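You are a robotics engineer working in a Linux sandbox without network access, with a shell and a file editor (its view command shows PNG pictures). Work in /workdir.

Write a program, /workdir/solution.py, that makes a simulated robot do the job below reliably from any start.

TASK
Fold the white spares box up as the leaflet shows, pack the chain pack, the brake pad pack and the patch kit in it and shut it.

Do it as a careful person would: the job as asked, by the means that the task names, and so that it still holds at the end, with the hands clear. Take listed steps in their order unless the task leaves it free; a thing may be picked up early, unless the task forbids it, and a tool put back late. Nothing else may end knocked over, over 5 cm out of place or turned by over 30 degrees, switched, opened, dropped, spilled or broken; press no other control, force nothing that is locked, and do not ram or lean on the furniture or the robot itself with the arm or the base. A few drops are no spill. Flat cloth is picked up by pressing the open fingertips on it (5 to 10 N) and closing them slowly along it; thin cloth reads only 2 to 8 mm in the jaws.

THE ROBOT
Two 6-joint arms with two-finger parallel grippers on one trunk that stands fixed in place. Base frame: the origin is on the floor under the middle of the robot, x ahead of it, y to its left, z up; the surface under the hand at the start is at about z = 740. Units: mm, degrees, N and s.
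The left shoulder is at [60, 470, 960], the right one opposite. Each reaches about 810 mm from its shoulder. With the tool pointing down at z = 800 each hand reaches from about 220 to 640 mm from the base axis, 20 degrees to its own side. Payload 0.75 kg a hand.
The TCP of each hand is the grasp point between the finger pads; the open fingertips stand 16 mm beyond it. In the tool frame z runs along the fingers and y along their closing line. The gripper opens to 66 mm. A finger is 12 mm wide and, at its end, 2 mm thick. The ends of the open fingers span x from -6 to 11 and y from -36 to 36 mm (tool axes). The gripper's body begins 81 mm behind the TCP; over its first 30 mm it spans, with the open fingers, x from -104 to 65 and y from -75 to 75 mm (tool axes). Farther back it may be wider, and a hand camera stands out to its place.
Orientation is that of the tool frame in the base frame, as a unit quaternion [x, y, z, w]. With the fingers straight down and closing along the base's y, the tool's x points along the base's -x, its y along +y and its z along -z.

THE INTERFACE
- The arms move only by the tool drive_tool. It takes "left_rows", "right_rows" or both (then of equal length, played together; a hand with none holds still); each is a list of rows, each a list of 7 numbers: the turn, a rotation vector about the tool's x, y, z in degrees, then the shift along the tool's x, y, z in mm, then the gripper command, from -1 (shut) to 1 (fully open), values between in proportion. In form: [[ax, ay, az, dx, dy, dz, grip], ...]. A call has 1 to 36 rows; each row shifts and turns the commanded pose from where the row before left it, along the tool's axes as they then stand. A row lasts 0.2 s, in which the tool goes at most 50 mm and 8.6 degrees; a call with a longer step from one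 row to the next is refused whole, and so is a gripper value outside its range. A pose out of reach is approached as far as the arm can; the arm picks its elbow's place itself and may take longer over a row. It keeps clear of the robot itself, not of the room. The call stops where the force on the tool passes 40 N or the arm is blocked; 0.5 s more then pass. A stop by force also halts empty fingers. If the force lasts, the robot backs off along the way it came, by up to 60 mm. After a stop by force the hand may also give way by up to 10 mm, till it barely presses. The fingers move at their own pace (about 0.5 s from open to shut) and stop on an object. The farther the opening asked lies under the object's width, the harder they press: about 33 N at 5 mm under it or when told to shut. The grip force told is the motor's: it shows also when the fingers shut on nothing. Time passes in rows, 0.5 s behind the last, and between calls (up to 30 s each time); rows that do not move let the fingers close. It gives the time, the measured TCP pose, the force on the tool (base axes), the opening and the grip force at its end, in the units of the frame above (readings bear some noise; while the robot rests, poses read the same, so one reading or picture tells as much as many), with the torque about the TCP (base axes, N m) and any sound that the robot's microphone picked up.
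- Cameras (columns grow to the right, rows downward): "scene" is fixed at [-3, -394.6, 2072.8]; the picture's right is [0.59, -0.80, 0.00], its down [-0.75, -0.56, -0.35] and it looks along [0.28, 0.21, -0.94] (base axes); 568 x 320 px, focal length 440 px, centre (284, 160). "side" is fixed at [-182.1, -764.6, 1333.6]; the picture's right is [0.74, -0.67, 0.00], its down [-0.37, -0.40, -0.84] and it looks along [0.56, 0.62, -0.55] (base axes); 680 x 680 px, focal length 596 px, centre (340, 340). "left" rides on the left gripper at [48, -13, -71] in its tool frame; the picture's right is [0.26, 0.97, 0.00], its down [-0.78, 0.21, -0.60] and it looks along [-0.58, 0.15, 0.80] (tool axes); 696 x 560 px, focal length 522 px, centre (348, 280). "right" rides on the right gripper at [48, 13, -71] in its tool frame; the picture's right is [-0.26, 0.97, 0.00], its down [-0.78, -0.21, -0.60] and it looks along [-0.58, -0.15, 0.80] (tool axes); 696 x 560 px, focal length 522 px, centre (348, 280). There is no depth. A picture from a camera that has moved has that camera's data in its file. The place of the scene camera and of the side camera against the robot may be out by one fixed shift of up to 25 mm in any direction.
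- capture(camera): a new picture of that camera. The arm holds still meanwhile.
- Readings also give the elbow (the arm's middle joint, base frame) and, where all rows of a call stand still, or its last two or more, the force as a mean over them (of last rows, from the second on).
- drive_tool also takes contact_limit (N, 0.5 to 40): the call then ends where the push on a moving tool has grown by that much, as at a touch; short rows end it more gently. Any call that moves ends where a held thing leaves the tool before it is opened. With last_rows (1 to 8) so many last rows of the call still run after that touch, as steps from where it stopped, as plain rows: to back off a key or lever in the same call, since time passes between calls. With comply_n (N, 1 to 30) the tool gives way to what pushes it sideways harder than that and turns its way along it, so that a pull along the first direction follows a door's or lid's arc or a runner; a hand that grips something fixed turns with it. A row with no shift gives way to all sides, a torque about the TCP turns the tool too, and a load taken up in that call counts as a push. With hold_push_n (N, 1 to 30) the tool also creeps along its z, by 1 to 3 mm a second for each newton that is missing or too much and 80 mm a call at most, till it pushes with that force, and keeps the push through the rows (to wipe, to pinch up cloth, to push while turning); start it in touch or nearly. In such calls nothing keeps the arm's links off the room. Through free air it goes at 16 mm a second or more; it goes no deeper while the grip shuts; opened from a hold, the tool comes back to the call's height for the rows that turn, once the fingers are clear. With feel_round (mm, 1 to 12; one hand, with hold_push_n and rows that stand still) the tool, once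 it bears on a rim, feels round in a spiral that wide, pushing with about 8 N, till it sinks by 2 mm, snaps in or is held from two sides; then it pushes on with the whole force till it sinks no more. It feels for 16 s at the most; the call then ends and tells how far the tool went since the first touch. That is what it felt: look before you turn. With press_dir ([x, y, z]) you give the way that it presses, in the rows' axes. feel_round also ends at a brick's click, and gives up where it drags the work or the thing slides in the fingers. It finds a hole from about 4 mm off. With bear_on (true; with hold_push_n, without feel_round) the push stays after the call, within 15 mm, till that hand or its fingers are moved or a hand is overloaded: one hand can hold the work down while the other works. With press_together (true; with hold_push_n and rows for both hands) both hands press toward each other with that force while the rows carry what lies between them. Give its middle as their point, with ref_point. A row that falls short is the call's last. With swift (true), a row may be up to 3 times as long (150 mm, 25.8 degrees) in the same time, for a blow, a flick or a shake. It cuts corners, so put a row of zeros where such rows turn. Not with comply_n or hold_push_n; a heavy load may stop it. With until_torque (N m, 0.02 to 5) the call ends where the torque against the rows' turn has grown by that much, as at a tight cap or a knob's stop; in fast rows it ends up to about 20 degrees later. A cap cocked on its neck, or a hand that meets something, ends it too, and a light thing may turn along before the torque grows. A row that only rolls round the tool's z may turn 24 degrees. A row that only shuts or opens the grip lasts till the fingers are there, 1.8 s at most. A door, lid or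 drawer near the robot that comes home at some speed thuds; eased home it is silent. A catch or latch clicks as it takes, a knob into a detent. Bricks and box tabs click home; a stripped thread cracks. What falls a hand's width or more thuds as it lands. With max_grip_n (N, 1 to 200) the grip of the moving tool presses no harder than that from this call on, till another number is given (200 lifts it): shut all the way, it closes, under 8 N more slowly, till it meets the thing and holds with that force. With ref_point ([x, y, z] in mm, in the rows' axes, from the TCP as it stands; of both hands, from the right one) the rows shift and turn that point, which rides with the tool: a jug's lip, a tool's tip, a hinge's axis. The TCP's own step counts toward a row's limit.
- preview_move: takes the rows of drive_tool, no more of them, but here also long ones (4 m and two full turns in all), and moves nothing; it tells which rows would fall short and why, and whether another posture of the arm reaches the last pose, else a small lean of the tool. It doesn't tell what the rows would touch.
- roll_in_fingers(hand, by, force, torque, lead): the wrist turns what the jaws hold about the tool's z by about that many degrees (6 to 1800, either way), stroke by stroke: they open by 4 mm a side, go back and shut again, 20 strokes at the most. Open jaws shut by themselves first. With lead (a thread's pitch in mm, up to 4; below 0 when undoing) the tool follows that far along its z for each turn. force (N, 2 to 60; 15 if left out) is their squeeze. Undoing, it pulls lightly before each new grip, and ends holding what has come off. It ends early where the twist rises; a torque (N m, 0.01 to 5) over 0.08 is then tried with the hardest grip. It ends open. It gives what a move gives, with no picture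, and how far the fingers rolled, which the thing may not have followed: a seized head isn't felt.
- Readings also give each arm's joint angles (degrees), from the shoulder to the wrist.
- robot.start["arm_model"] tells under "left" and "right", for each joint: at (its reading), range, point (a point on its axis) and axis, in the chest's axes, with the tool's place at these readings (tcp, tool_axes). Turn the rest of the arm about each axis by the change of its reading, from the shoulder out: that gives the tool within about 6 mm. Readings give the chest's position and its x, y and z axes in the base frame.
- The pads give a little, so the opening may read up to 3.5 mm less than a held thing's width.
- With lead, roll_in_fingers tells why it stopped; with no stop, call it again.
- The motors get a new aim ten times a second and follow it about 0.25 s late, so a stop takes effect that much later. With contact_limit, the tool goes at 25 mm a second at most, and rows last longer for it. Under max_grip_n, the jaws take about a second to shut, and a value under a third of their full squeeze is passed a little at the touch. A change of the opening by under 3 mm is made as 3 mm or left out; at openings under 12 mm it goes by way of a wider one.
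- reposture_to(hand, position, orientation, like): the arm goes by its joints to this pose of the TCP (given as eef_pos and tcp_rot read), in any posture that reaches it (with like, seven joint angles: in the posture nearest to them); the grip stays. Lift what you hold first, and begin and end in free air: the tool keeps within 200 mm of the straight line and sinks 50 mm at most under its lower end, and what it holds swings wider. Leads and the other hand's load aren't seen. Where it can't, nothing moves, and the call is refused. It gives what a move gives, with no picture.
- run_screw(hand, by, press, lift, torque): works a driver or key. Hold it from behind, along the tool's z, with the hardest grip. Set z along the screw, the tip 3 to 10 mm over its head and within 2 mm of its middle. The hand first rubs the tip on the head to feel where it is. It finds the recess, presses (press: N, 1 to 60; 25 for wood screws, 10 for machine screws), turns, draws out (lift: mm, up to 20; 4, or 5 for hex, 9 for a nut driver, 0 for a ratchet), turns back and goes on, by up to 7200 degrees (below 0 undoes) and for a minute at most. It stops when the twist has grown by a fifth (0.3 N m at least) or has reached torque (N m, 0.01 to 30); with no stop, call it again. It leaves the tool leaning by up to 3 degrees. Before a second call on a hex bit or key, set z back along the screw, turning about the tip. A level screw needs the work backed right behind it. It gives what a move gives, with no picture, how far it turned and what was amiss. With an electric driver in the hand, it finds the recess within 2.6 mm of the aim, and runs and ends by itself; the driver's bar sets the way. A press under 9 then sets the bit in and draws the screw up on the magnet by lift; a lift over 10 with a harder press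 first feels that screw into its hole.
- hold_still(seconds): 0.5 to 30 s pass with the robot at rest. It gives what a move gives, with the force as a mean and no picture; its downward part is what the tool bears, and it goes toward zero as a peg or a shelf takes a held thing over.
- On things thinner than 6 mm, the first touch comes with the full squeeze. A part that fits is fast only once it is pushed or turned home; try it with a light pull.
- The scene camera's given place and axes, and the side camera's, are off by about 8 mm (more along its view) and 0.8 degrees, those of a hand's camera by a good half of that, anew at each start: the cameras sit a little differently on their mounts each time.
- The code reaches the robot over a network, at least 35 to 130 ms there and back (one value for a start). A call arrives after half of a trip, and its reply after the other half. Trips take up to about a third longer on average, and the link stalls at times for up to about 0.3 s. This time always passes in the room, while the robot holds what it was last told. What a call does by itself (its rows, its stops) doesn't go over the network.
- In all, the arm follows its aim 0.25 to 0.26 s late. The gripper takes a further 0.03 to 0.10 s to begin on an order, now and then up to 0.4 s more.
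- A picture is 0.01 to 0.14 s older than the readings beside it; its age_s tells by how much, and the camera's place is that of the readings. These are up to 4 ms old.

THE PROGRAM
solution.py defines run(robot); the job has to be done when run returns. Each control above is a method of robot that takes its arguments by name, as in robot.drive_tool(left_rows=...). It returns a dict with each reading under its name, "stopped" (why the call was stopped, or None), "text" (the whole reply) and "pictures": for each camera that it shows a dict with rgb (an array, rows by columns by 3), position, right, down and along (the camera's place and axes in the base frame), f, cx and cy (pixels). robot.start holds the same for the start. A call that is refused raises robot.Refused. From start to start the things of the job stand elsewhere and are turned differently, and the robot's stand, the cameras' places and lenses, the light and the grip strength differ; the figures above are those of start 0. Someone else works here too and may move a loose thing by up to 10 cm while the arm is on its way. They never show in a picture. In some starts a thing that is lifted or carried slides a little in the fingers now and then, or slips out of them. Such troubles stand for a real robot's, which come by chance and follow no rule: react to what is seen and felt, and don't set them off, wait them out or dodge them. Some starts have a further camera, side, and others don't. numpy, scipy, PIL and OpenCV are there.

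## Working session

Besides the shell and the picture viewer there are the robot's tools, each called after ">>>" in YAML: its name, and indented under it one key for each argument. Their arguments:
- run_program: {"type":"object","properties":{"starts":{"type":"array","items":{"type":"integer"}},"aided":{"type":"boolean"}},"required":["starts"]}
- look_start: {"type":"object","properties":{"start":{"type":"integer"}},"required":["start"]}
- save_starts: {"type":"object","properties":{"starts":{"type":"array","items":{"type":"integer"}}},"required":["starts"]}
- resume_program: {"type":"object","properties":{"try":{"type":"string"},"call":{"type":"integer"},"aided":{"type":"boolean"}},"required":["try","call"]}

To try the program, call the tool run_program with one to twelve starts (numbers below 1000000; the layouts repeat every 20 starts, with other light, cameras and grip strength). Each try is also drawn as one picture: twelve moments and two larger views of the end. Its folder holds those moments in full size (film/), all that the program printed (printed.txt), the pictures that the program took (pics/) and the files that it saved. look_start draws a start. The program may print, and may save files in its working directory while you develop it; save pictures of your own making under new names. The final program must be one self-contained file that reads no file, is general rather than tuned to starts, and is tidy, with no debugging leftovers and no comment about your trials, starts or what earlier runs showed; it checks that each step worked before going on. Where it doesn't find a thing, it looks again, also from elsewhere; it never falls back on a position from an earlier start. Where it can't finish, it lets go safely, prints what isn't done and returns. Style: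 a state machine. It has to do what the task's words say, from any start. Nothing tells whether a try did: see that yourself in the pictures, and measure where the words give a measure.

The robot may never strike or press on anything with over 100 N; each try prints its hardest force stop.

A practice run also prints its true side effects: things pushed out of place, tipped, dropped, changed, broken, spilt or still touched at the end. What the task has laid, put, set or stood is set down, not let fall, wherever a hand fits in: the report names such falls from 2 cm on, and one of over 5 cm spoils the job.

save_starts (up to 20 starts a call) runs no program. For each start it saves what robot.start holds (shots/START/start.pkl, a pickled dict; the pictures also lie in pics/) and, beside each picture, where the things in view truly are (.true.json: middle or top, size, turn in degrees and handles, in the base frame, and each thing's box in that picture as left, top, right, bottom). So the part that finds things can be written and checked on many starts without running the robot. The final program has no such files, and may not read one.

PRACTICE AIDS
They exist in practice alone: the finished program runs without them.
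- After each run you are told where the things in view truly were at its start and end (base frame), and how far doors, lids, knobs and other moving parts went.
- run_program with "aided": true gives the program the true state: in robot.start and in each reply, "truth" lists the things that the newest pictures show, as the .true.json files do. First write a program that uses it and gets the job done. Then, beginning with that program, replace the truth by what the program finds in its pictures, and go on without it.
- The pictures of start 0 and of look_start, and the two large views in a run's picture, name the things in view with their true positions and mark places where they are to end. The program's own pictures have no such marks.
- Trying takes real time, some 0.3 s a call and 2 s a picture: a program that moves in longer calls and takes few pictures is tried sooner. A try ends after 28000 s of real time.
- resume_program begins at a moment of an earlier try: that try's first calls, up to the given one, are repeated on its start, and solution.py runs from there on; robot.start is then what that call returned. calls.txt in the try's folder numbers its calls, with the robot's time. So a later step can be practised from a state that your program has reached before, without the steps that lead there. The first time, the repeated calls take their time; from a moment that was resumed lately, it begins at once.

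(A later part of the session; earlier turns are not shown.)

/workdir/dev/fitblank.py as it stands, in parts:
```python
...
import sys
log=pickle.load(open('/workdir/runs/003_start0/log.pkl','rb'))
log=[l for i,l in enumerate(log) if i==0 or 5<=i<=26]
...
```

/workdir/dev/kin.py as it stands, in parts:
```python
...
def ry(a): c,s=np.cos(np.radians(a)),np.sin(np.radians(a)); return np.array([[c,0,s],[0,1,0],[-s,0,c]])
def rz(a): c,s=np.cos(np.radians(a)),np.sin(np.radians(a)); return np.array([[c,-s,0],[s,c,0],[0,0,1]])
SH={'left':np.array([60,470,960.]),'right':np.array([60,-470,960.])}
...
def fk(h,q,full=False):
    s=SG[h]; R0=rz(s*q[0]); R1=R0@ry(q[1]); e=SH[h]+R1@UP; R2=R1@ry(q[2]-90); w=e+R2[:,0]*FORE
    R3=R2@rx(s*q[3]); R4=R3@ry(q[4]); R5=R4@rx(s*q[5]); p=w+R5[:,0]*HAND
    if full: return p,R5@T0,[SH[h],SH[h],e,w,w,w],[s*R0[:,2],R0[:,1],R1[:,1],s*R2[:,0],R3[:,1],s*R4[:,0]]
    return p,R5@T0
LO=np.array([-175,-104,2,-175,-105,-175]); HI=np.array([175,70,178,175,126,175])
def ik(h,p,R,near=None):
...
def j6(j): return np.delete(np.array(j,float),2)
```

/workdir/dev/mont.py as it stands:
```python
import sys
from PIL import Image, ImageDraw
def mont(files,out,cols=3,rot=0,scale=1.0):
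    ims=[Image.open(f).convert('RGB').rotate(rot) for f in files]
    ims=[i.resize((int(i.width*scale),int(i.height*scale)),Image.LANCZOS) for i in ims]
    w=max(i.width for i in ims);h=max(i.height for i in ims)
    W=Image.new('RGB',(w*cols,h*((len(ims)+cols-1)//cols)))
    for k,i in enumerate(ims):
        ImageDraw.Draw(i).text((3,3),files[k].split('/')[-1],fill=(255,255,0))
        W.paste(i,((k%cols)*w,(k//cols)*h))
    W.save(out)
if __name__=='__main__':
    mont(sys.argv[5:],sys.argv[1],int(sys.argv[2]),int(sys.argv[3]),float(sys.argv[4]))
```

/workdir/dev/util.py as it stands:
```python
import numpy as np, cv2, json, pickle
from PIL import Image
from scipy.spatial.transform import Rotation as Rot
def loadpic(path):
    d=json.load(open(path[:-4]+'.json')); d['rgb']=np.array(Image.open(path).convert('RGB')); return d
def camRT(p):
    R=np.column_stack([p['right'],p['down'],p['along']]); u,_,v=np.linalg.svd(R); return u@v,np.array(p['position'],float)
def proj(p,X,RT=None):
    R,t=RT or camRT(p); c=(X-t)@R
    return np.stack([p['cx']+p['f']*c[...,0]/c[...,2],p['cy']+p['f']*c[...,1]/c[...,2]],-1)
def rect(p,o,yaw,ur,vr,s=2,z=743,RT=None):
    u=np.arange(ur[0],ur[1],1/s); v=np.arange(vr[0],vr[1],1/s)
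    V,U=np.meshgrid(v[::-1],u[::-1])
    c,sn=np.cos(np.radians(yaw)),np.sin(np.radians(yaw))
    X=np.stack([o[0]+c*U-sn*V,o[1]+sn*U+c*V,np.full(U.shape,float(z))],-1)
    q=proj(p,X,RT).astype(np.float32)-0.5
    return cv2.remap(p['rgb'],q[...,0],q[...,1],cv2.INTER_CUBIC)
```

View /workdir/tmp/m.png

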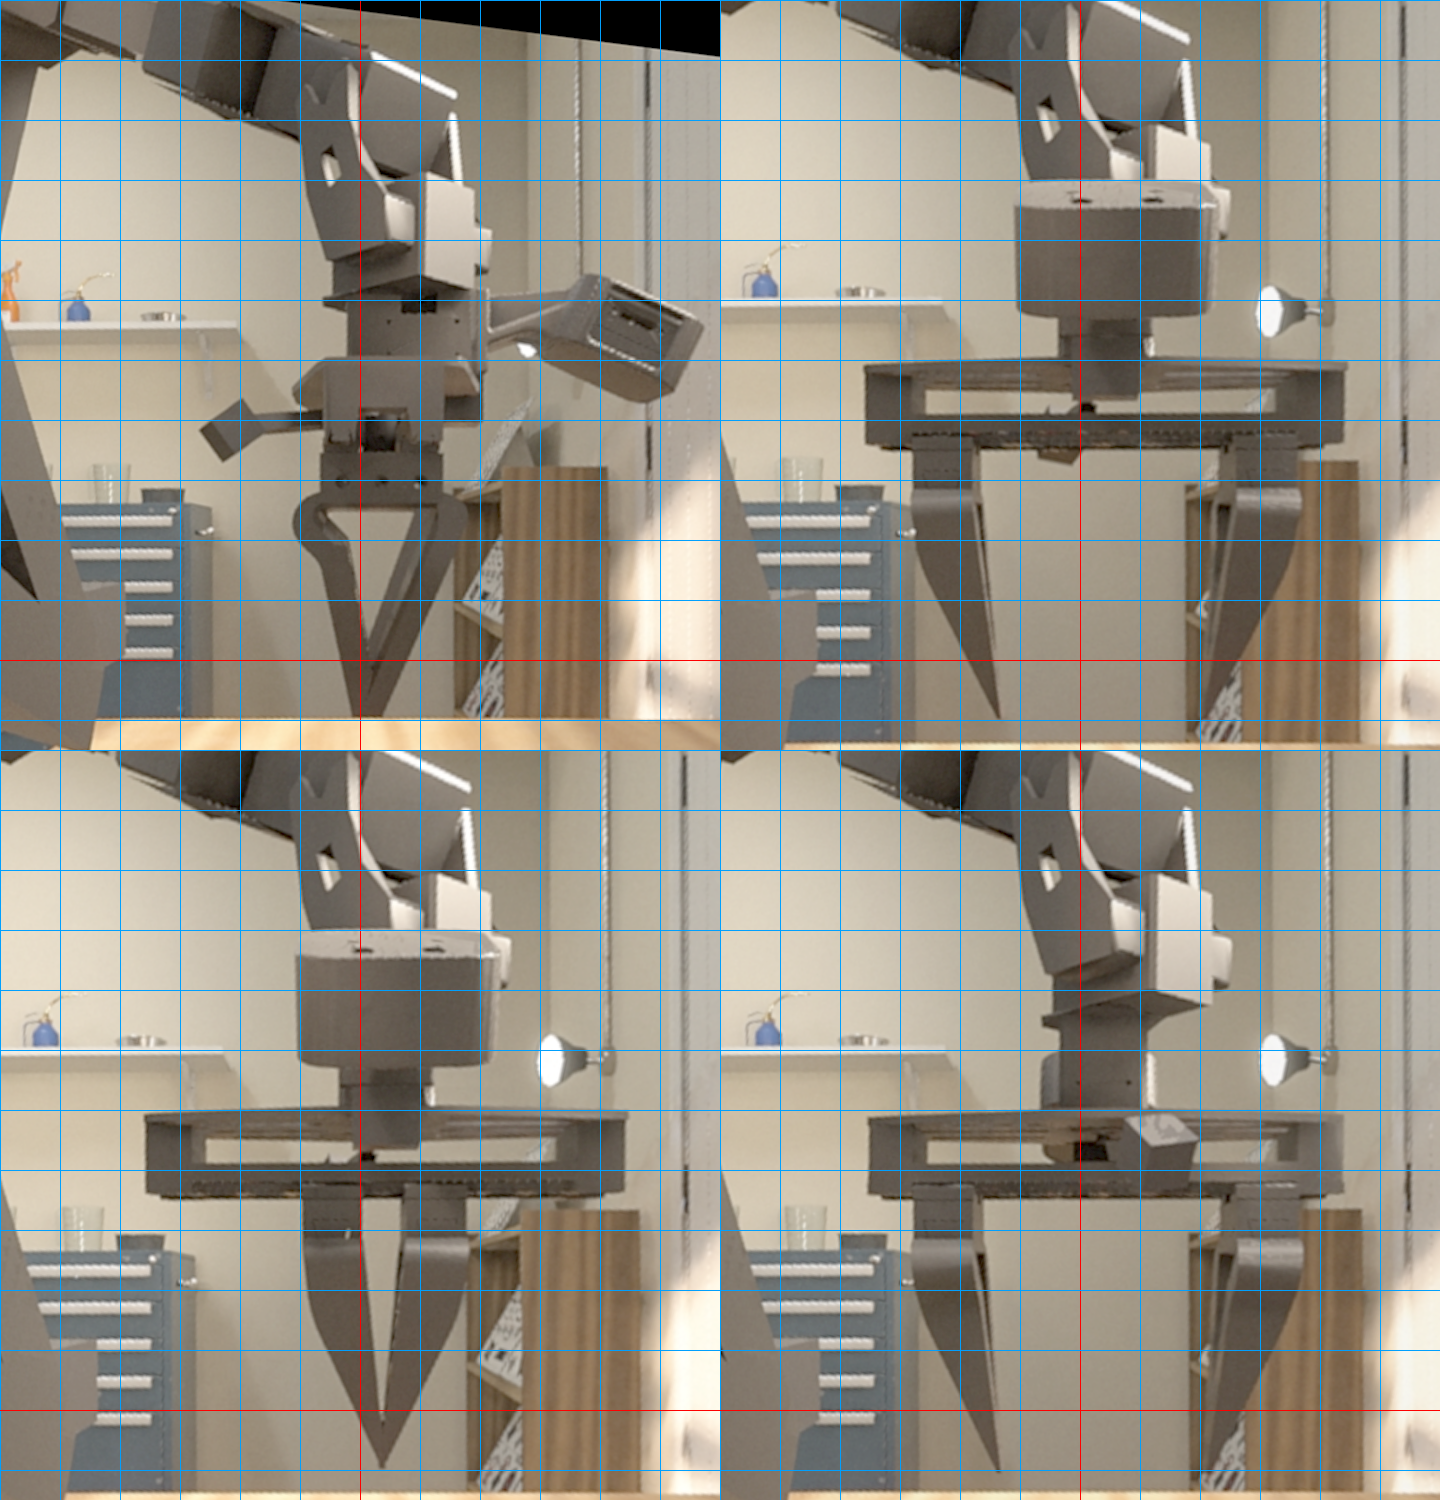

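```bash
cd /workdir/dev
cat > lib1.py <<'E'
import json, pickle
from PIL import Image
HANDS=('left','right')
def A(*v): return np.array(v, float)
def unit(v):
    v=np.asarray(v,float); return v/np.linalg.norm(v)
def frame(z, y):
    z=unit(z); y=np.asarray(y,float); y=unit(y-z*(y@z)); return np.column_stack([np.cross(y,z),y,z])
def rot(axis,deg): return Rot.from_rotvec(unit(axis)*deg,degrees=True).as_matrix()
def rvec(R): return Rot.from_matrix(R).as_rotvec(degrees=True)
def rmat(v): return Rot.from_rotvec(v,degrees=True).as_matrix()
UPV=A(0,0,1); DOWN=frame([0,0,-1],[0,1,0]); TIPZ=17.
LAG_UP=A(.35,.35,1.0,.4,-.1,.5); LAG_DN=A(-.27,-1.0,.05,-.3,-.7,-.1)
np.set_printoptions(suppress=True,precision=1,linewidth=200)
def W(tip,R,gap=0,side=0,v=30,w=7):
    """waypoint: fingertip point (side -1/0/+1: which finger) at tip"""
    return (np.asarray(tip,float)-R@A(0,side*gap/2,TIPZ),R,float(gap),v,w)
class Bot:
    def __init__(s, robot):
        s.r=robot; s.last=robot.start; s.log=[]
        s.cmd={};s.des={};s.lag={};s.gap={h:s.last[h+'_finger_gap'] for h in HANDS}
        for h in HANDS: s.resync(h)
    def q(s,h): return j6(s.last[h+'_joint angles'])
    def pose(s,h): return np.array(s.last[h+'_eef_pos'],float),Rot.from_quat(s.last[h+'_tcp_rot']).as_matrix()
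    def tip(s,h,side=0):
        p,R=s.pose(h); return p+R@A(0,side*s.last[h+'_finger_gap']/2,TIPZ)
    def resync(s,h):
        s.cmd[h]=s.pose(h); s.des[h]=s.pose(h); s.lag[h]=np.zeros(6)
    def go(s,left=None,right=None,tag='',**kw):
        paths={h:([p] if isinstance(p,tuple) else p) for h,p in(('left',left),('right',right)) if p is not None}
        n=len(next(iter(paths.values()))); seq={h:[] for h in paths}; at={h:(*s.des[h],s.gap[h]) for h in paths}
        for k in range(n):
            m=1
            for h in paths:
                p,R,g,v,w=paths[h][k]; m=max(m,np.linalg.norm(p-at[h][0])/v,np.linalg.norm(rvec(at[h][1].T@R))/w,abs(g-at[h][2])/v)
            m=int(np.ceil(m-1e-6))
            for h in paths:
                p,R,g,v,w=paths[h][k]; p0,R0,g0=at[h]; rv=rvec(R0.T@R)
                seq[h]+=[(p0+(p-p0)*t,R0@rmat(rv*t),g0+(g-g0)*t) for t in np.arange(1,m+1)/m]; at[h]=(p,R,g)
        rows={}
        for h in paths:
            q=ik(h,*s.des[h],s.q(h)); lag=s.lag[h]; pc,Rc=s.cmd[h]; rows[h]=[]
            for p,R,g in seq[h]:
                qn=ik(h,p,R,q)
                if qn is None or (qn<LO).any() or (qn>HI).any(): raise RuntimeError(f'unreachable {tag} {h} {p} {qn}')
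                lag=np.clip(lag+4*(qn-q),LAG_DN,LAG_UP); q=qn
                pn,Rn=fk(h,q+lag)
                rows[h].append([float(x) for x in(*rvec(Rc.T@Rn),*(Rc.T@(pn-pc)),np.clip(g/33-1,-1,1))]); pc,Rc=pn,Rn
            s.cmd[h]=(pc,Rc); s.lag[h]=lag; s.des[h]=at[h][:2]; s.gap[h]=at[h][2]
        N=len(next(iter(rows.values())))
        for i in range(0,N,36):
            s.last=s.r.drive_tool(**{h+'_rows':r[i:i+36] for h,r in rows.items()},**kw)
            if s.last['stopped'] or 'short' in s.last['text']:
                print('STOP',s.last['stopped'],[l for l in s.last['text'].split('\n') if not l.startswith(('left_','right_','chest'))])
                for h in paths: s.resync(h)
                break
        for h in paths:
            print(f"{s.last['time_s']:.0f}s {tag} {h[0]} tip",s.tip(h),'err',s.pose(h)[0]-at[h][0],'F',s.last[h+'_wrist_force'],'gap',s.last[h+'_finger_gap'])
            s.log.append((h,s.cmd[h],s.des[h],s.lag[h],{k:v for k,v in s.last.items() if k not in('pictures','truth','arm_model')}))
        snd=[l for l in s.last['text'].split('\n') if 'sound' in l or 'click' in l]
        if snd: print('   SOUND',snd)
        return s.last
    def truth(s,cams=(),show=True):
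        T={}
        for c in cams:
            for t in s.r.capture(camera=c)['truth']: T[t['name'].replace('white spares box','').strip()]=t
        if not cams:
            for t in s.last.get('truth',[]): T[t['name'].replace('white spares box','').strip()]=t
        if show:
            b=T.get('',{}); print('   BOX',b.get('centre'),b.get('yaw'),b.get('tilt'),{k:t['now'] for k,t in T.items() if 'now' in t and abs(t['now'])>.5})
        return T
class BoxFrame:
    def __init__(s,T):
        b=T['']; ax=T.get('front wall',T.get('back wall'))
        s.R=rz(b['yaw']+180); s.o=A(*b['centre'][:2],740); s.u,s.v=s.R[:,0],s.R[:,1]
    def __call__(s,u,v,w=0): return s.o+s.R@A(u,v,w)
def radial(h,p,tilt,spin=0):
    d=unit(A(*(np.asarray(p)-SH[h])[:2],0)); az=np.degrees(np.arctan2(d[1],d[0]))
    return rz(az)@ry(-tilt)@DOWN@rz(spin)
E
cat > e1.py <<'E'
def run(robot):
    b=Bot(robot); B=BoxFrame(b.truth())
    hp=B(0,110,2.6); RL=radial('left',hp,42)
    R0=B.R@rz(90)@DOWN     # tool y along -u; finger side -1 is the outer one
    R=rot(B.v,20)@R0
    b.go(left=W(hp+A(0,0,60),RL),right=W(B(158,-20,60),R,66,-1),tag='over')
    b.go(left=[W(hp+A(0,0,8),RL),W(hp-A(0,0,8),RL,v=4)],tag='hold')
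    b.go(right=[W(B(158,-20,10),R,66,-1),W(B(158,-20,-3),R,66,-1,v=3)],tag='down')
    b.truth(['right'])
    b.go(right=W(B(145,-20,-1),R,66,-1,v=3),tag='in'); b.truth()
    for a,r in((10,48),(20,48),(30,48),(45,46),(60,44)):
        b.go(right=W(B(96.5+r*np.cos(np.radians(a)),-20,r*np.sin(np.radians(a))),R,66,-1,v=4),tag=f'arc{a}'); b.truth()
    b.truth(['right'])
    for a in (75,90,105,120,140):
        r=40
        pt=lambda a:B(96.5+r*np.cos(np.radians(a)),-20,1+r*np.sin(np.radians(a)))
        b.go(right=W(pt(a),R,66,-1,v=6),tag=f'arc{a}'); b.truth()
        b.go(right=[W(pt(max(a-40,30)),R,66,-1,v=8),W(pt(30),R,66,-1,v=8)],tag=f'back'); b.truth()
        b.last=robot.hold_still(seconds=10); b.truth()
    b.truth(['right','left','scene'])
E
cat kin.py lib1.py e1.py > ../solution.py
```

```text
(no output)
```

>>> run_program:
  starts: [0]
  aided: true

```text
start 0: the program ran to its end; ended at 89 s after 29 calls; force stops 0; side effects: spares box front is still touched; picture: runs/005_start0/film.png
truly, at the start (base frame, mm): white spares box middle [374.0, -262.0, 741.0], turned -176.0 degrees; chain pack middle [496.0, 101.0, 759.0], turned -104.0 degrees; white spares box inside top [374.0, -264.0, 743.0], turned -176.0 degrees; brake pad pack middle [411.0, 125.0, 758.0], turned -108.0 degrees; patch kit middle [329.0, 148.0, 758.0], turned -111.0 degrees; spares board middle [411.0, 125.0, 744.0], turned -106.0 degrees; white spares box front wall middle [367.0, -154.0, 741.0], turned to -0.0 degrees (shut 90.0, open 0.0); white spares box left side middle [497.0, -254.0, 741.0], turned to 0.0 degrees (shut 90.0, open 0.0); white spares box back wall middle [381.0, -370.0, 741.0], turned to -0.0 degrees (shut 90.0, open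 0.0); white spares box right side middle [251.0, -271.0, 741.0], turned to 0.0 degrees (shut 90.0, open 0.0); white spares box wall top middle [365.0, -124.0, 741.0], turned to -0.0 degrees (shut 90.0, open 0.0); white spares box inner wall middle [363.0, -95.0, 741.0], turned to -0.0 degrees (shut 90.0, open 0.0); white spares box left front ear middle [489.0, -146.0, 741.0], turned to -0.0 degrees (shut 90.0, open 0.0); white spares box left back ear middle [504.0, -361.0, 741.0], turned to 0.0 degrees (shut 90.0, open 0.0); white spares box right front ear middle [244.0, -163.0, 741.0], turned to -0.0 degrees (shut 90.0, open 0.0); white spares box right back ear middle [259.0, -378.0, 741.0], turned to 0.0 degrees (shut 90.0, open 0.0)
truly, at the end (base frame, mm): white spares box middle [372.0, -274.0, 742.0], turned -178.0 degrees; chain pack middle [496.0, 101.0, 759.0], turned -104.0 degrees; white spares box inside top [372.0, -275.0, 743.0], turned -178.0 degrees; brake pad pack middle [411.0, 125.0, 758.0], turned -108.0 degrees; patch kit middle [329.0, 148.0, 758.0], turned -111.0 degrees; white spares box front wall middle [368.0, -165.0, 741.0], turned to 0.0 degrees (shut 90.0, open 0.0); white spares box wall top middle [367.0, -136.0, 741.0], turned to 0.1 degrees (shut 90.0, open 0.0); white spares box left side middle [495.0, -269.0, 742.0], turned to 1.0 degrees (shut 90.0, open 0.0); white spares box inner wall middle [366.0, -106.0, 742.0], turned to -0.0 degrees (shut 90.0, open 0.0); white spares box left back ear middle [499.0, -377.0, 742.0], turned to -0.0 degrees (shut 90.0, open 0.0); white spares box right front ear middle [245.0, -170.0, 742.0], turned to 0.2 degrees (shut 90.0, open 0.0); white spares box left front ear middle [491.0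, -162.0, 742.0], turned to 0.0 degrees (shut 90.0, open 0.0); white spares box back wall middle [376.0, -382.0, 742.0], turned to -0.1 degrees (shut 90.0, open 0.0); white spares box right side middle [249.0, -278.0, 742.0], turned to 0.0 degrees (shut 90.0, open 0.0); white spares box left lid wing middle [492.0, -484.0, 742.0], turned to 0.0 degrees (shut 90.0, open 0.0); box leaflet middle [695.0, -226.0, 873.0], turned -89.0 degrees
truly, parts that move: white spares box front wall turns from 90 (shut) to 0 (open) degrees: -0 at the start, -0 to -0 on the way, 0 at the end; white spares box left side turns from 90 (shut) to 0 (open) degrees: 0 at the start, 0 to 1 on the way, 1 at the end; white spares box back wall turns from 90 (shut) to 0 (open) degrees: -0 at the start, -0.2 to -0 on the way, -0.1 at the end; white spares box right side turns from 90 (shut) to 0 (open) degrees: 0 at the start, 0 to 0 on the way, 0 at the end; white spares box wall top turns from 90 (shut) to 0 (open) degrees: -0 at the start, -0 to 0.1 on the way, 0.1 at the end; white spares box inner wall turns from 90 (shut) to 0 (open) degrees: -0 at the start, -0 to -0 on the way, -0 at the end; white spares box left front ear turns from 90 (shut) to 0 (open) degrees: -0 at the start, -0 to -0 on the way, 0 at the end; white spares box left back ear turns from 90 (shut) to 0 (open) degrees: 0 at the start, 0 to 0 on the way, -0 at the end
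.0, -273.0, 742.0] -178.0 0 {'left side': 1.0}
11s arc20 r tip [ 482.4 -272.8  764.4] err [-3.1  1.3 -3.4] F [7.3, 2.7, -2.6] gap 66.1
   BOX [371.0, -273.0, 742.0] -178.0 0 {'left side': 1.0}
12s arc30 r tip [ 479.6 -274.   771.4] err [-2.4  0.4 -4. ] F [7.7, 2.6, -2.4] gap 66.1
   BOX [371.0, -273.0, 742.0] -178.0 0 {'left side': 1.0}
14s arc45 r tip [ 471.6 -273.3  780.2] err [-1.4  1.8 -3.7] F [7.8, 2.4, -2.2] gap 66.1
   BOX [371.0, -273.0, 742.0] -178.0 0 {'left side': 1.0}
15s arc60 r tip [ 460.9 -274.6  785.8] err [-1.6  1.1 -3.7] F [7.4, 1.9, -2.1] gap 66.1
   BOX [371.0, -273.0, 742.0] -178.0 0 {'left side': 1.0}
   BOX [371.0, -273.0, 742.0] -178.0 0 {'left side': 1.0}
16s arc75 r tip [ 449.6 -275.2  788.2] err [-1.4  1.4 -2.8] F [7.2, 3.5, -2.6] gap 66.1
   BOX [371.0, -273.0, 742.0] -178.0 0 {'left side': 1.0}
17s back r tip [ 473.2 -275.6  771. ] err [-1.9 -0.5 -1.4] F [-5.6, -2.3, 2.0] gap 66.1
   BOX [372.0, -273.0, 742.0] -178.0 0 {'left side': 1.0}
   BOX [372.0, -273.0, 742.0] -178.0 0 {'left side': 1.0}
30s arc90 r tip [ 439.4 -275.5  789.4] err [-1.2  1.8 -3. ] F [6.8, 2.8, -3.3] gap 66.1
   BOX [372.0, -273.0, 742.0] -178.0 0 {'left side': 1.0}
32s back r tip [ 473.7 -276.2  771.8] err [-1.5 -1.2 -0.6] F [-5.8, -1.9, 1.5] gap 66.1
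   BOX [372.0, -273.0, 742.0] -178.0 0 {'left side': 1.0}
   BOX [372.0, -273.0, 742.0] -178.0 0 {'left side': 1.0}
44s arc105 r tip [ 429.  -276.5  788.8] err [-1.4  1.5 -2.1] F [7.3, 2.0, -1.7] gap 66.1
   BOX [372.0, -273.0, 742.0] -178.0 0 {'left side': 1.0}
47s back r tip [ 473.6 -276.   772.1] err [-1.6 -0.9 -0.2] F [-7.0, -2.3, 1.8] gap 66.1
   BOX [372.0, -273.0, 742.0] -178.0 0 {'left side': 1.0}
   BOX [372.0, -273.0, 742.0] -178.0 0 {'left side': 1.0}
60s arc120 r tip [ 419.6 -277.2  785.3] err [-1.2  1.5 -1.6] F [7.2, 2.5, -2.4] gap 66.1
   BOX [372.0, -273.0, 742.0] -178.0 0 {'left side': 1.0}
62s back r tip [ 473.3 -274.6  772.2] err [-1.9  0.5 -0.2] F [-5.9, -2.3, 1.3] gap 66.1
   BOX [372.0, -273.0, 742.0] -178.0 0 {'left side': 1.0}
   BOX [372.0, -274.0, 742.0] -178.0 0 {'left side': 1.0}
76s arc140 r tip [ 408.2 -277.9  777.5] err [-1.9  1.6 -0.5] F [5.4, 1.6, -2.4] gap 66.1
   BOX [372.0, -274.0, 742.0] -178.0 0 {'left side': 1.0}
78s back r tip [ 472.8 -275.4  770.8] err [-2.4 -0.4 -1.5] F [-6.8, -2.0, 1.0] gap 66.1
   BOX [372.0, -274.0, 742.0] -178.0 0 {'left side': 1.0}
   BOX [372.0, -274.0, 742.0] -178.0 0 {'left side': 1.0}
   BOX [372.0, -274.0, 742.0] -178.0 0 {'left side': 1.0}
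```

```bash
cd /workdir/runs/005_start0; head -14 printed.txt; ls pics/*.png film; python3 /workdir/dev/mont.py /workdir/tmp/m.png 3 0 0.8 $(ls pics/*.png | grep -v 000_) film/01* film/02*
```

```text
   BOX [374.0, -262.0, 741.0] -176.0 0 {}
3s over l tip [ 366.3 -150.5  800.2] err [-0.1  1.6 -2.3] F [-4.0, 7.7, 2.3] gap 0.0
3s over r tip [ 500.9 -273.6  809.7] err [-1.1 -0.5 -1.6] F [-7.6, -2.0, 0.4] gap 66.1
5s hold l tip [ 368.7 -159.7  752.3] err [ 2.2 -7.  17.3] F [-3.3, 9.4, 11.5] gap 0.0
7s down r tip [ 502.1 -273.9  751.6] err [ 0.  -0.8  3.3] F [-5.7, -2.8, 9.8] gap 65.1
   BOX [377.0, -271.0, 742.0] -176.0 0 {}
9s in r tip [ 494.6 -274.8  751.4] err [ 5.2 -0.9  1.2] F [10.9, 2.0, -2.2] gap 66.1
   BOX [376.0, -271.0, 742.0] -177.0 0 {}
10s arc10 r tip [ 488.8 -277.4  756.5] err [ 0.9 -3.4 -3.1] F [8.6, 1.2, -2.0] gap 66.1
   BOX [371.0, -273.0, 742.0] -178.0 0 {'left side': 1.0}
11s arc20 r tip [ 482.4 -272.8  764.4] err [-3.1  1.3 -3.4] F [7.3, 2.7, -2.6] gap 66.1
   BOX [371.0, -273.0, 742.0] -178.0 0 {'left side': 1.0}
12s arc30 r tip [ 479.6 -274.   771.4] err [-2.4  0.4 -4. ] F [7.7, 2.6, -2.4] gap 66.1
   BOX [371.0, -273.0, 742.0] -178.0 0 {'left side': 1.0}
pics/000_left.png
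pics/000_right.png
pics/000_scene.png
pics/000_side.png
pics/005_right.png
pics/013_right.png
pics/036_right.png
pics/037_left.png
pics/038_scene.png

film:
00_0s.png
01_5s.png
02_11s.png
03_17s.png
04_28s.png
05_42s.png
06_57s.png
07_73s.png
08_78s.png
09_89s.png
10_89s.png
11_89s.png
```

View /workdir/tmp/m.png

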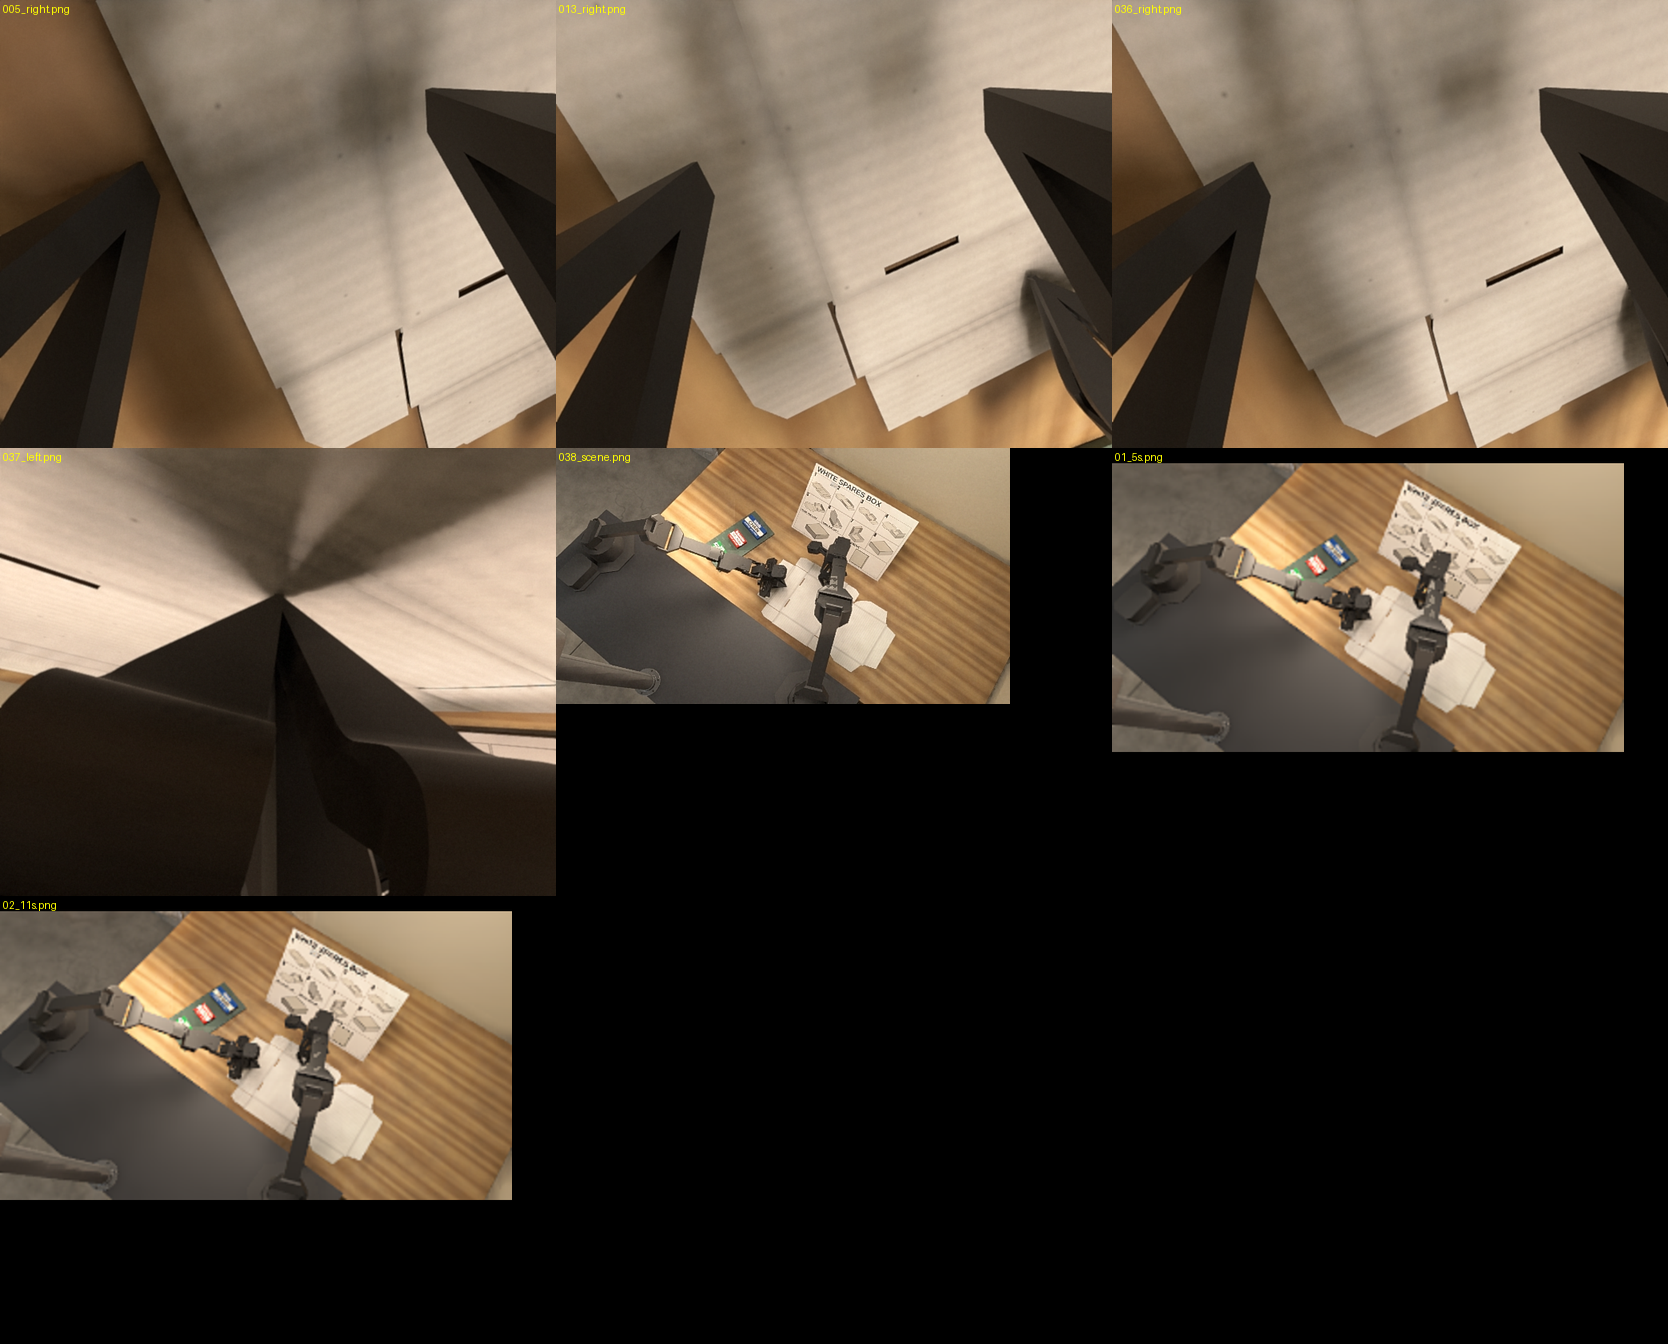

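```bash
cd /workdir/dev && cat > fitfinger.py <<'E'
from util import *
from scipy.optimize import least_squares
from scipy.ndimage import map_coordinates
np.set_printoptions(suppress=True,precision=2,linewidth=200)
V=[]
for i in range(20):
    d=pickle.load(open(f'/workdir/shots/{i}/start.pkl','rb'))
    for h in('left','right'): V.append((len(V),h,d['pictures'][h],d))
log=pickle.load(open('/workdir/runs/003_start0/log.pkl','rb'))
for l in log[:3]: V.append((1,'right',l['pic'],l['state']))
def mount(h,p,s):
    R,t=camRT(p); Q=Rot.from_quat(s[h+'_tcp_rot']).as_matrix(); return Q.T@R,Q.T@(t-s[h+'_eef_pos'])
NOM={}
for h in('left','right'):
    M=[mount(*v[1:]) for v in V[:40] if v[1]==h]
    NOM[h]=(Rot.from_matrix([m[0] for m in M]).mean().as_matrix(),np.mean([m[1] for m in M],0)); print(h,NOM[h][0].T.round(4).tolist(),NOM[h][1],np.std([m[1] for m in M],0))
# finger edges: (x,y-gap/2,z) pairs
G0=np.array([5.5,0,17, -4.5,0,17, 1.0, .33,.48, .33,.1])
def edges(G,gap,sg):
    a=G[0:3];b=G[3:6];c=a+[0,G[6],0]
    E=[(a,b,.2,.8),(c,c+np.array([G[7],G[8],-1])*30,.07,1),(b,b+np.array([-G[9],G[10],-1])*35,.07,1)]
    X=[];T=[]
    for p,q,t0,t1 in E:
        t=np.linspace(t0,t1,10)[:,None]; X.append(p+(q-p)*t); T.append(np.tile((q-p)/np.linalg.norm(q-p),(10,1)))
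    X=np.vstack(X)+[0,gap/2,0];T=np.vstack(T); return X*[1,sg,1],T*[1,sg,1]
def pts(G,gap): 
    a=[edges(G,gap,s) for s in(-1,1)]; return np.vstack([x[0] for x in a]),np.vstack([x[1] for x in a])
def RT(h,x): return Rot.from_rotvec(x[:3],degrees=True).as_matrix()@NOM[h][0],NOM[h][1]+x[3:]
def meas(v,G,x,rng):
    _,h,p,s=v; X,T=pts(G,s[h+'_finger_gap']); rt=RT(h,x); q=proj(p,X,rt); tq=proj(p,X+T*.1,rt)-q; tq/=np.linalg.norm(tq,axis=1)[:,None]; n=np.column_stack([-tq[:,1],tq[:,0]])
    cen=np.repeat([q[:30].mean(0),q[30:].mean(0)],30,0); n*=np.sign(((q-cen)*n).sum(1))[:,None]
    ss=np.arange(-rng,rng+.01,.5); Q=q[:,None]+n[:,None]*ss[None,:,None]-.5
    im=cv2.GaussianBlur(p['rgb'].astype(np.float32).max(2),(0,0),.7)
    g=np.nan_to_num(np.gradient(map_coordinates(im,[Q[...,1],Q[...,0]],order=1,cval=np.nan),axis=1)); k=g.argmax(1).clip(1,len(ss)-2); r=np.arange(len(k))
    d=ss[k]+.25*(g[r,k-1]-g[r,k+1])/(g[r,k-1]-2*g[r,k]+g[r,k+1]-1e-9)
    return (g.max(1)>4)&(abs(d)<rng-1),q+n*d[:,None],n
xs=np.zeros((40,6)); G=G0.copy()
for rng in(45,25,12,6,3):
    M=[meas(v,G,xs[v[0]],rng) for v in V]
    def f(z):
        G=z[:11]; xs=z[11:].reshape(-1,6); r=[(G-G0)*.01,(xs/[.3,.3,.3,2.5,2.5,2.5]).ravel()*.3]
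        for v,(ok,e,n) in zip(V,M):
            r.append(((proj(v[2],pts(G,v[3][v[1]+'_finger_gap'])[0],RT(v[1],xs[v[0]]))-e)*n).sum(1)[ok])
        return np.concatenate(r)
    o=least_squares(f,np.r_[G,xs.ravel()],loss='soft_l1',f_scale=rng/6,max_nfev=8); G=o.x[:11]; xs=o.x[11:].reshape(-1,6)
    print(rng,np.median(abs(o.fun)),G.round(3).tolist())
print(xs[:6],xs.std(0),xs[0::2].mean(0),xs[1::2].mean(0))
E
time python3 fitfinger.py
```

```text
left [[0.2566, 0.9665, 0.0002], [-0.7754, 0.206, -0.5969], [-0.577, 0.153, 0.8023]] [ 47.94 -12.78 -70.92] [0.52 0.43 0.16]
right [[-0.2562, 0.9666, -0.0], [-0.7752, -0.2055, -0.5973], [-0.5774, -0.153, 0.802]] [ 48.24  12.64 -70.56] [0.41 0.55 0.18]
45 1.2820206171709425 [7.039, 0.243, 17.677, -3.618, 0.542, 16.667, 1.333, 0.149, 0.768, 0.336, 0.086]
25 0.5371614380067591 [7.045, 0.21, 17.334, -2.609, 0.027, 16.771, 1.816, 0.275, 0.155, 0.331, 0.086]
12 0.5883355560600947 [7.036, 0.216, 17.331, -2.609, 0.029, 16.77, 1.819, 0.243, 0.285, 0.332, 0.086]
6 0.5033439049288668 [7.034, 0.219, 17.33, -2.609, 0.03, 16.769, 1.82, 0.248, 0.313, 0.332, 0.087]
3 0.24223946585925987 [7.041, 0.231, 17.235, -2.565, -0.001, 16.701, 1.899, 0.236, 0.348, 0.336, 0.089]
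[[-0.5   0.04 -0.42  1.3   0.21 -0.71]
 [ 0.07 -0.87  0.31 -2.62 -2.02  0.15]
 [ 0.48 -1.17 -0.59  1.88 -1.53 -5.03]
 [-0.35  2.23  0.34  3.21  0.77 -0.36]
 [ 0.8   1.28  0.79  1.56 -0.96 -0.47]
 [ 0.46  0.28  0.2   0.28 -0.4   0.75]] [0.71 1.16 0.88 2.43 1.17 2.76] [-0.12 -0.04 -0.31  0.29  0.13 -0.1 ] [-0.2  -0.26  0.21 -0.46 -0.    0.1 ]
real	0m41.410s
user	0m46.254s
sys	0m0.378s
```

```bash
cd /workdir/dev && cat >> fitfinger.py <<'E'
ims=[]
for v in [V[i] for i in(0,3,5,40,41,42)]:
    im=(((v[2]['rgb']/255.)**.6)*255).astype(np.uint8).copy()
    for q in proj(v[2],pts(G,v[3][v[1]+'_finger_gap'])[0],RT(v[1],xs[v[0]])): cv2.circle(im,(int(q[0]),int(q[1])),1,(255,0,0),-1)
    ims.append(im[40:440])
Image.fromarray(np.vstack([np.hstack(ims[:3]),np.hstack(ims[3:])])).save('/workdir/tmp/m.png')
E
sed -i 's/^G0=.*/G0=np.array([7.0,0.1,17.2,-2.6,0.1,16.8,1.5,.24,.40,.336,.089])/; s/for rng in(45,25,12,6,3)/for rng in(35,25,15,10,6,3)/; s/(G-G0)\*.01/(G-G0)*[.1,.1,.1,.1,.1,.1,1,10,10,10,10]/; s/2.5,2.5,2.5\]).ravel()\*.3/2.5,2.5,2.5]).ravel()*rng\/5/' fitfinger.py; python3 fitfinger.py | tail -9
```

```text
10 0.17214464460930856 [7.334, 0.098, 16.518, -2.394, 0.057, 16.481, 2.541, 0.205, 0.428, 0.357, 0.098]
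6 0.1328327294515224 [7.35, 0.169, 16.699, -2.363, 0.062, 16.518, 2.293, 0.209, 0.415, 0.354, 0.097]
3 0.10675416269023691 [7.415, 0.207, 16.728, -2.291, 0.053, 16.436, 2.107, 0.21, 0.413, 0.355, 0.098]
[[-0.32 -0.17 -0.17  1.96  0.69 -1.02]
 [-0.15 -0.28  0.09 -2.97 -2.54 -0.83]
 [ 0.14 -0.11 -0.73  0.75 -2.26 -6.26]
 [-0.05  0.43  0.46  5.49  1.4   0.99]
 [-0.23 -0.14  0.12  3.32 -3.27  0.86]
 [ 0.49 -0.11  0.11  1.11 -0.4   0.71]] [0.51 0.3  0.38 3.34 2.75 3.87] [-0.01 -0.04 -0.2   0.69  0.27 -0.76] [-0.08  0.04  0.15 -0.81 -0.1   0.46]
```

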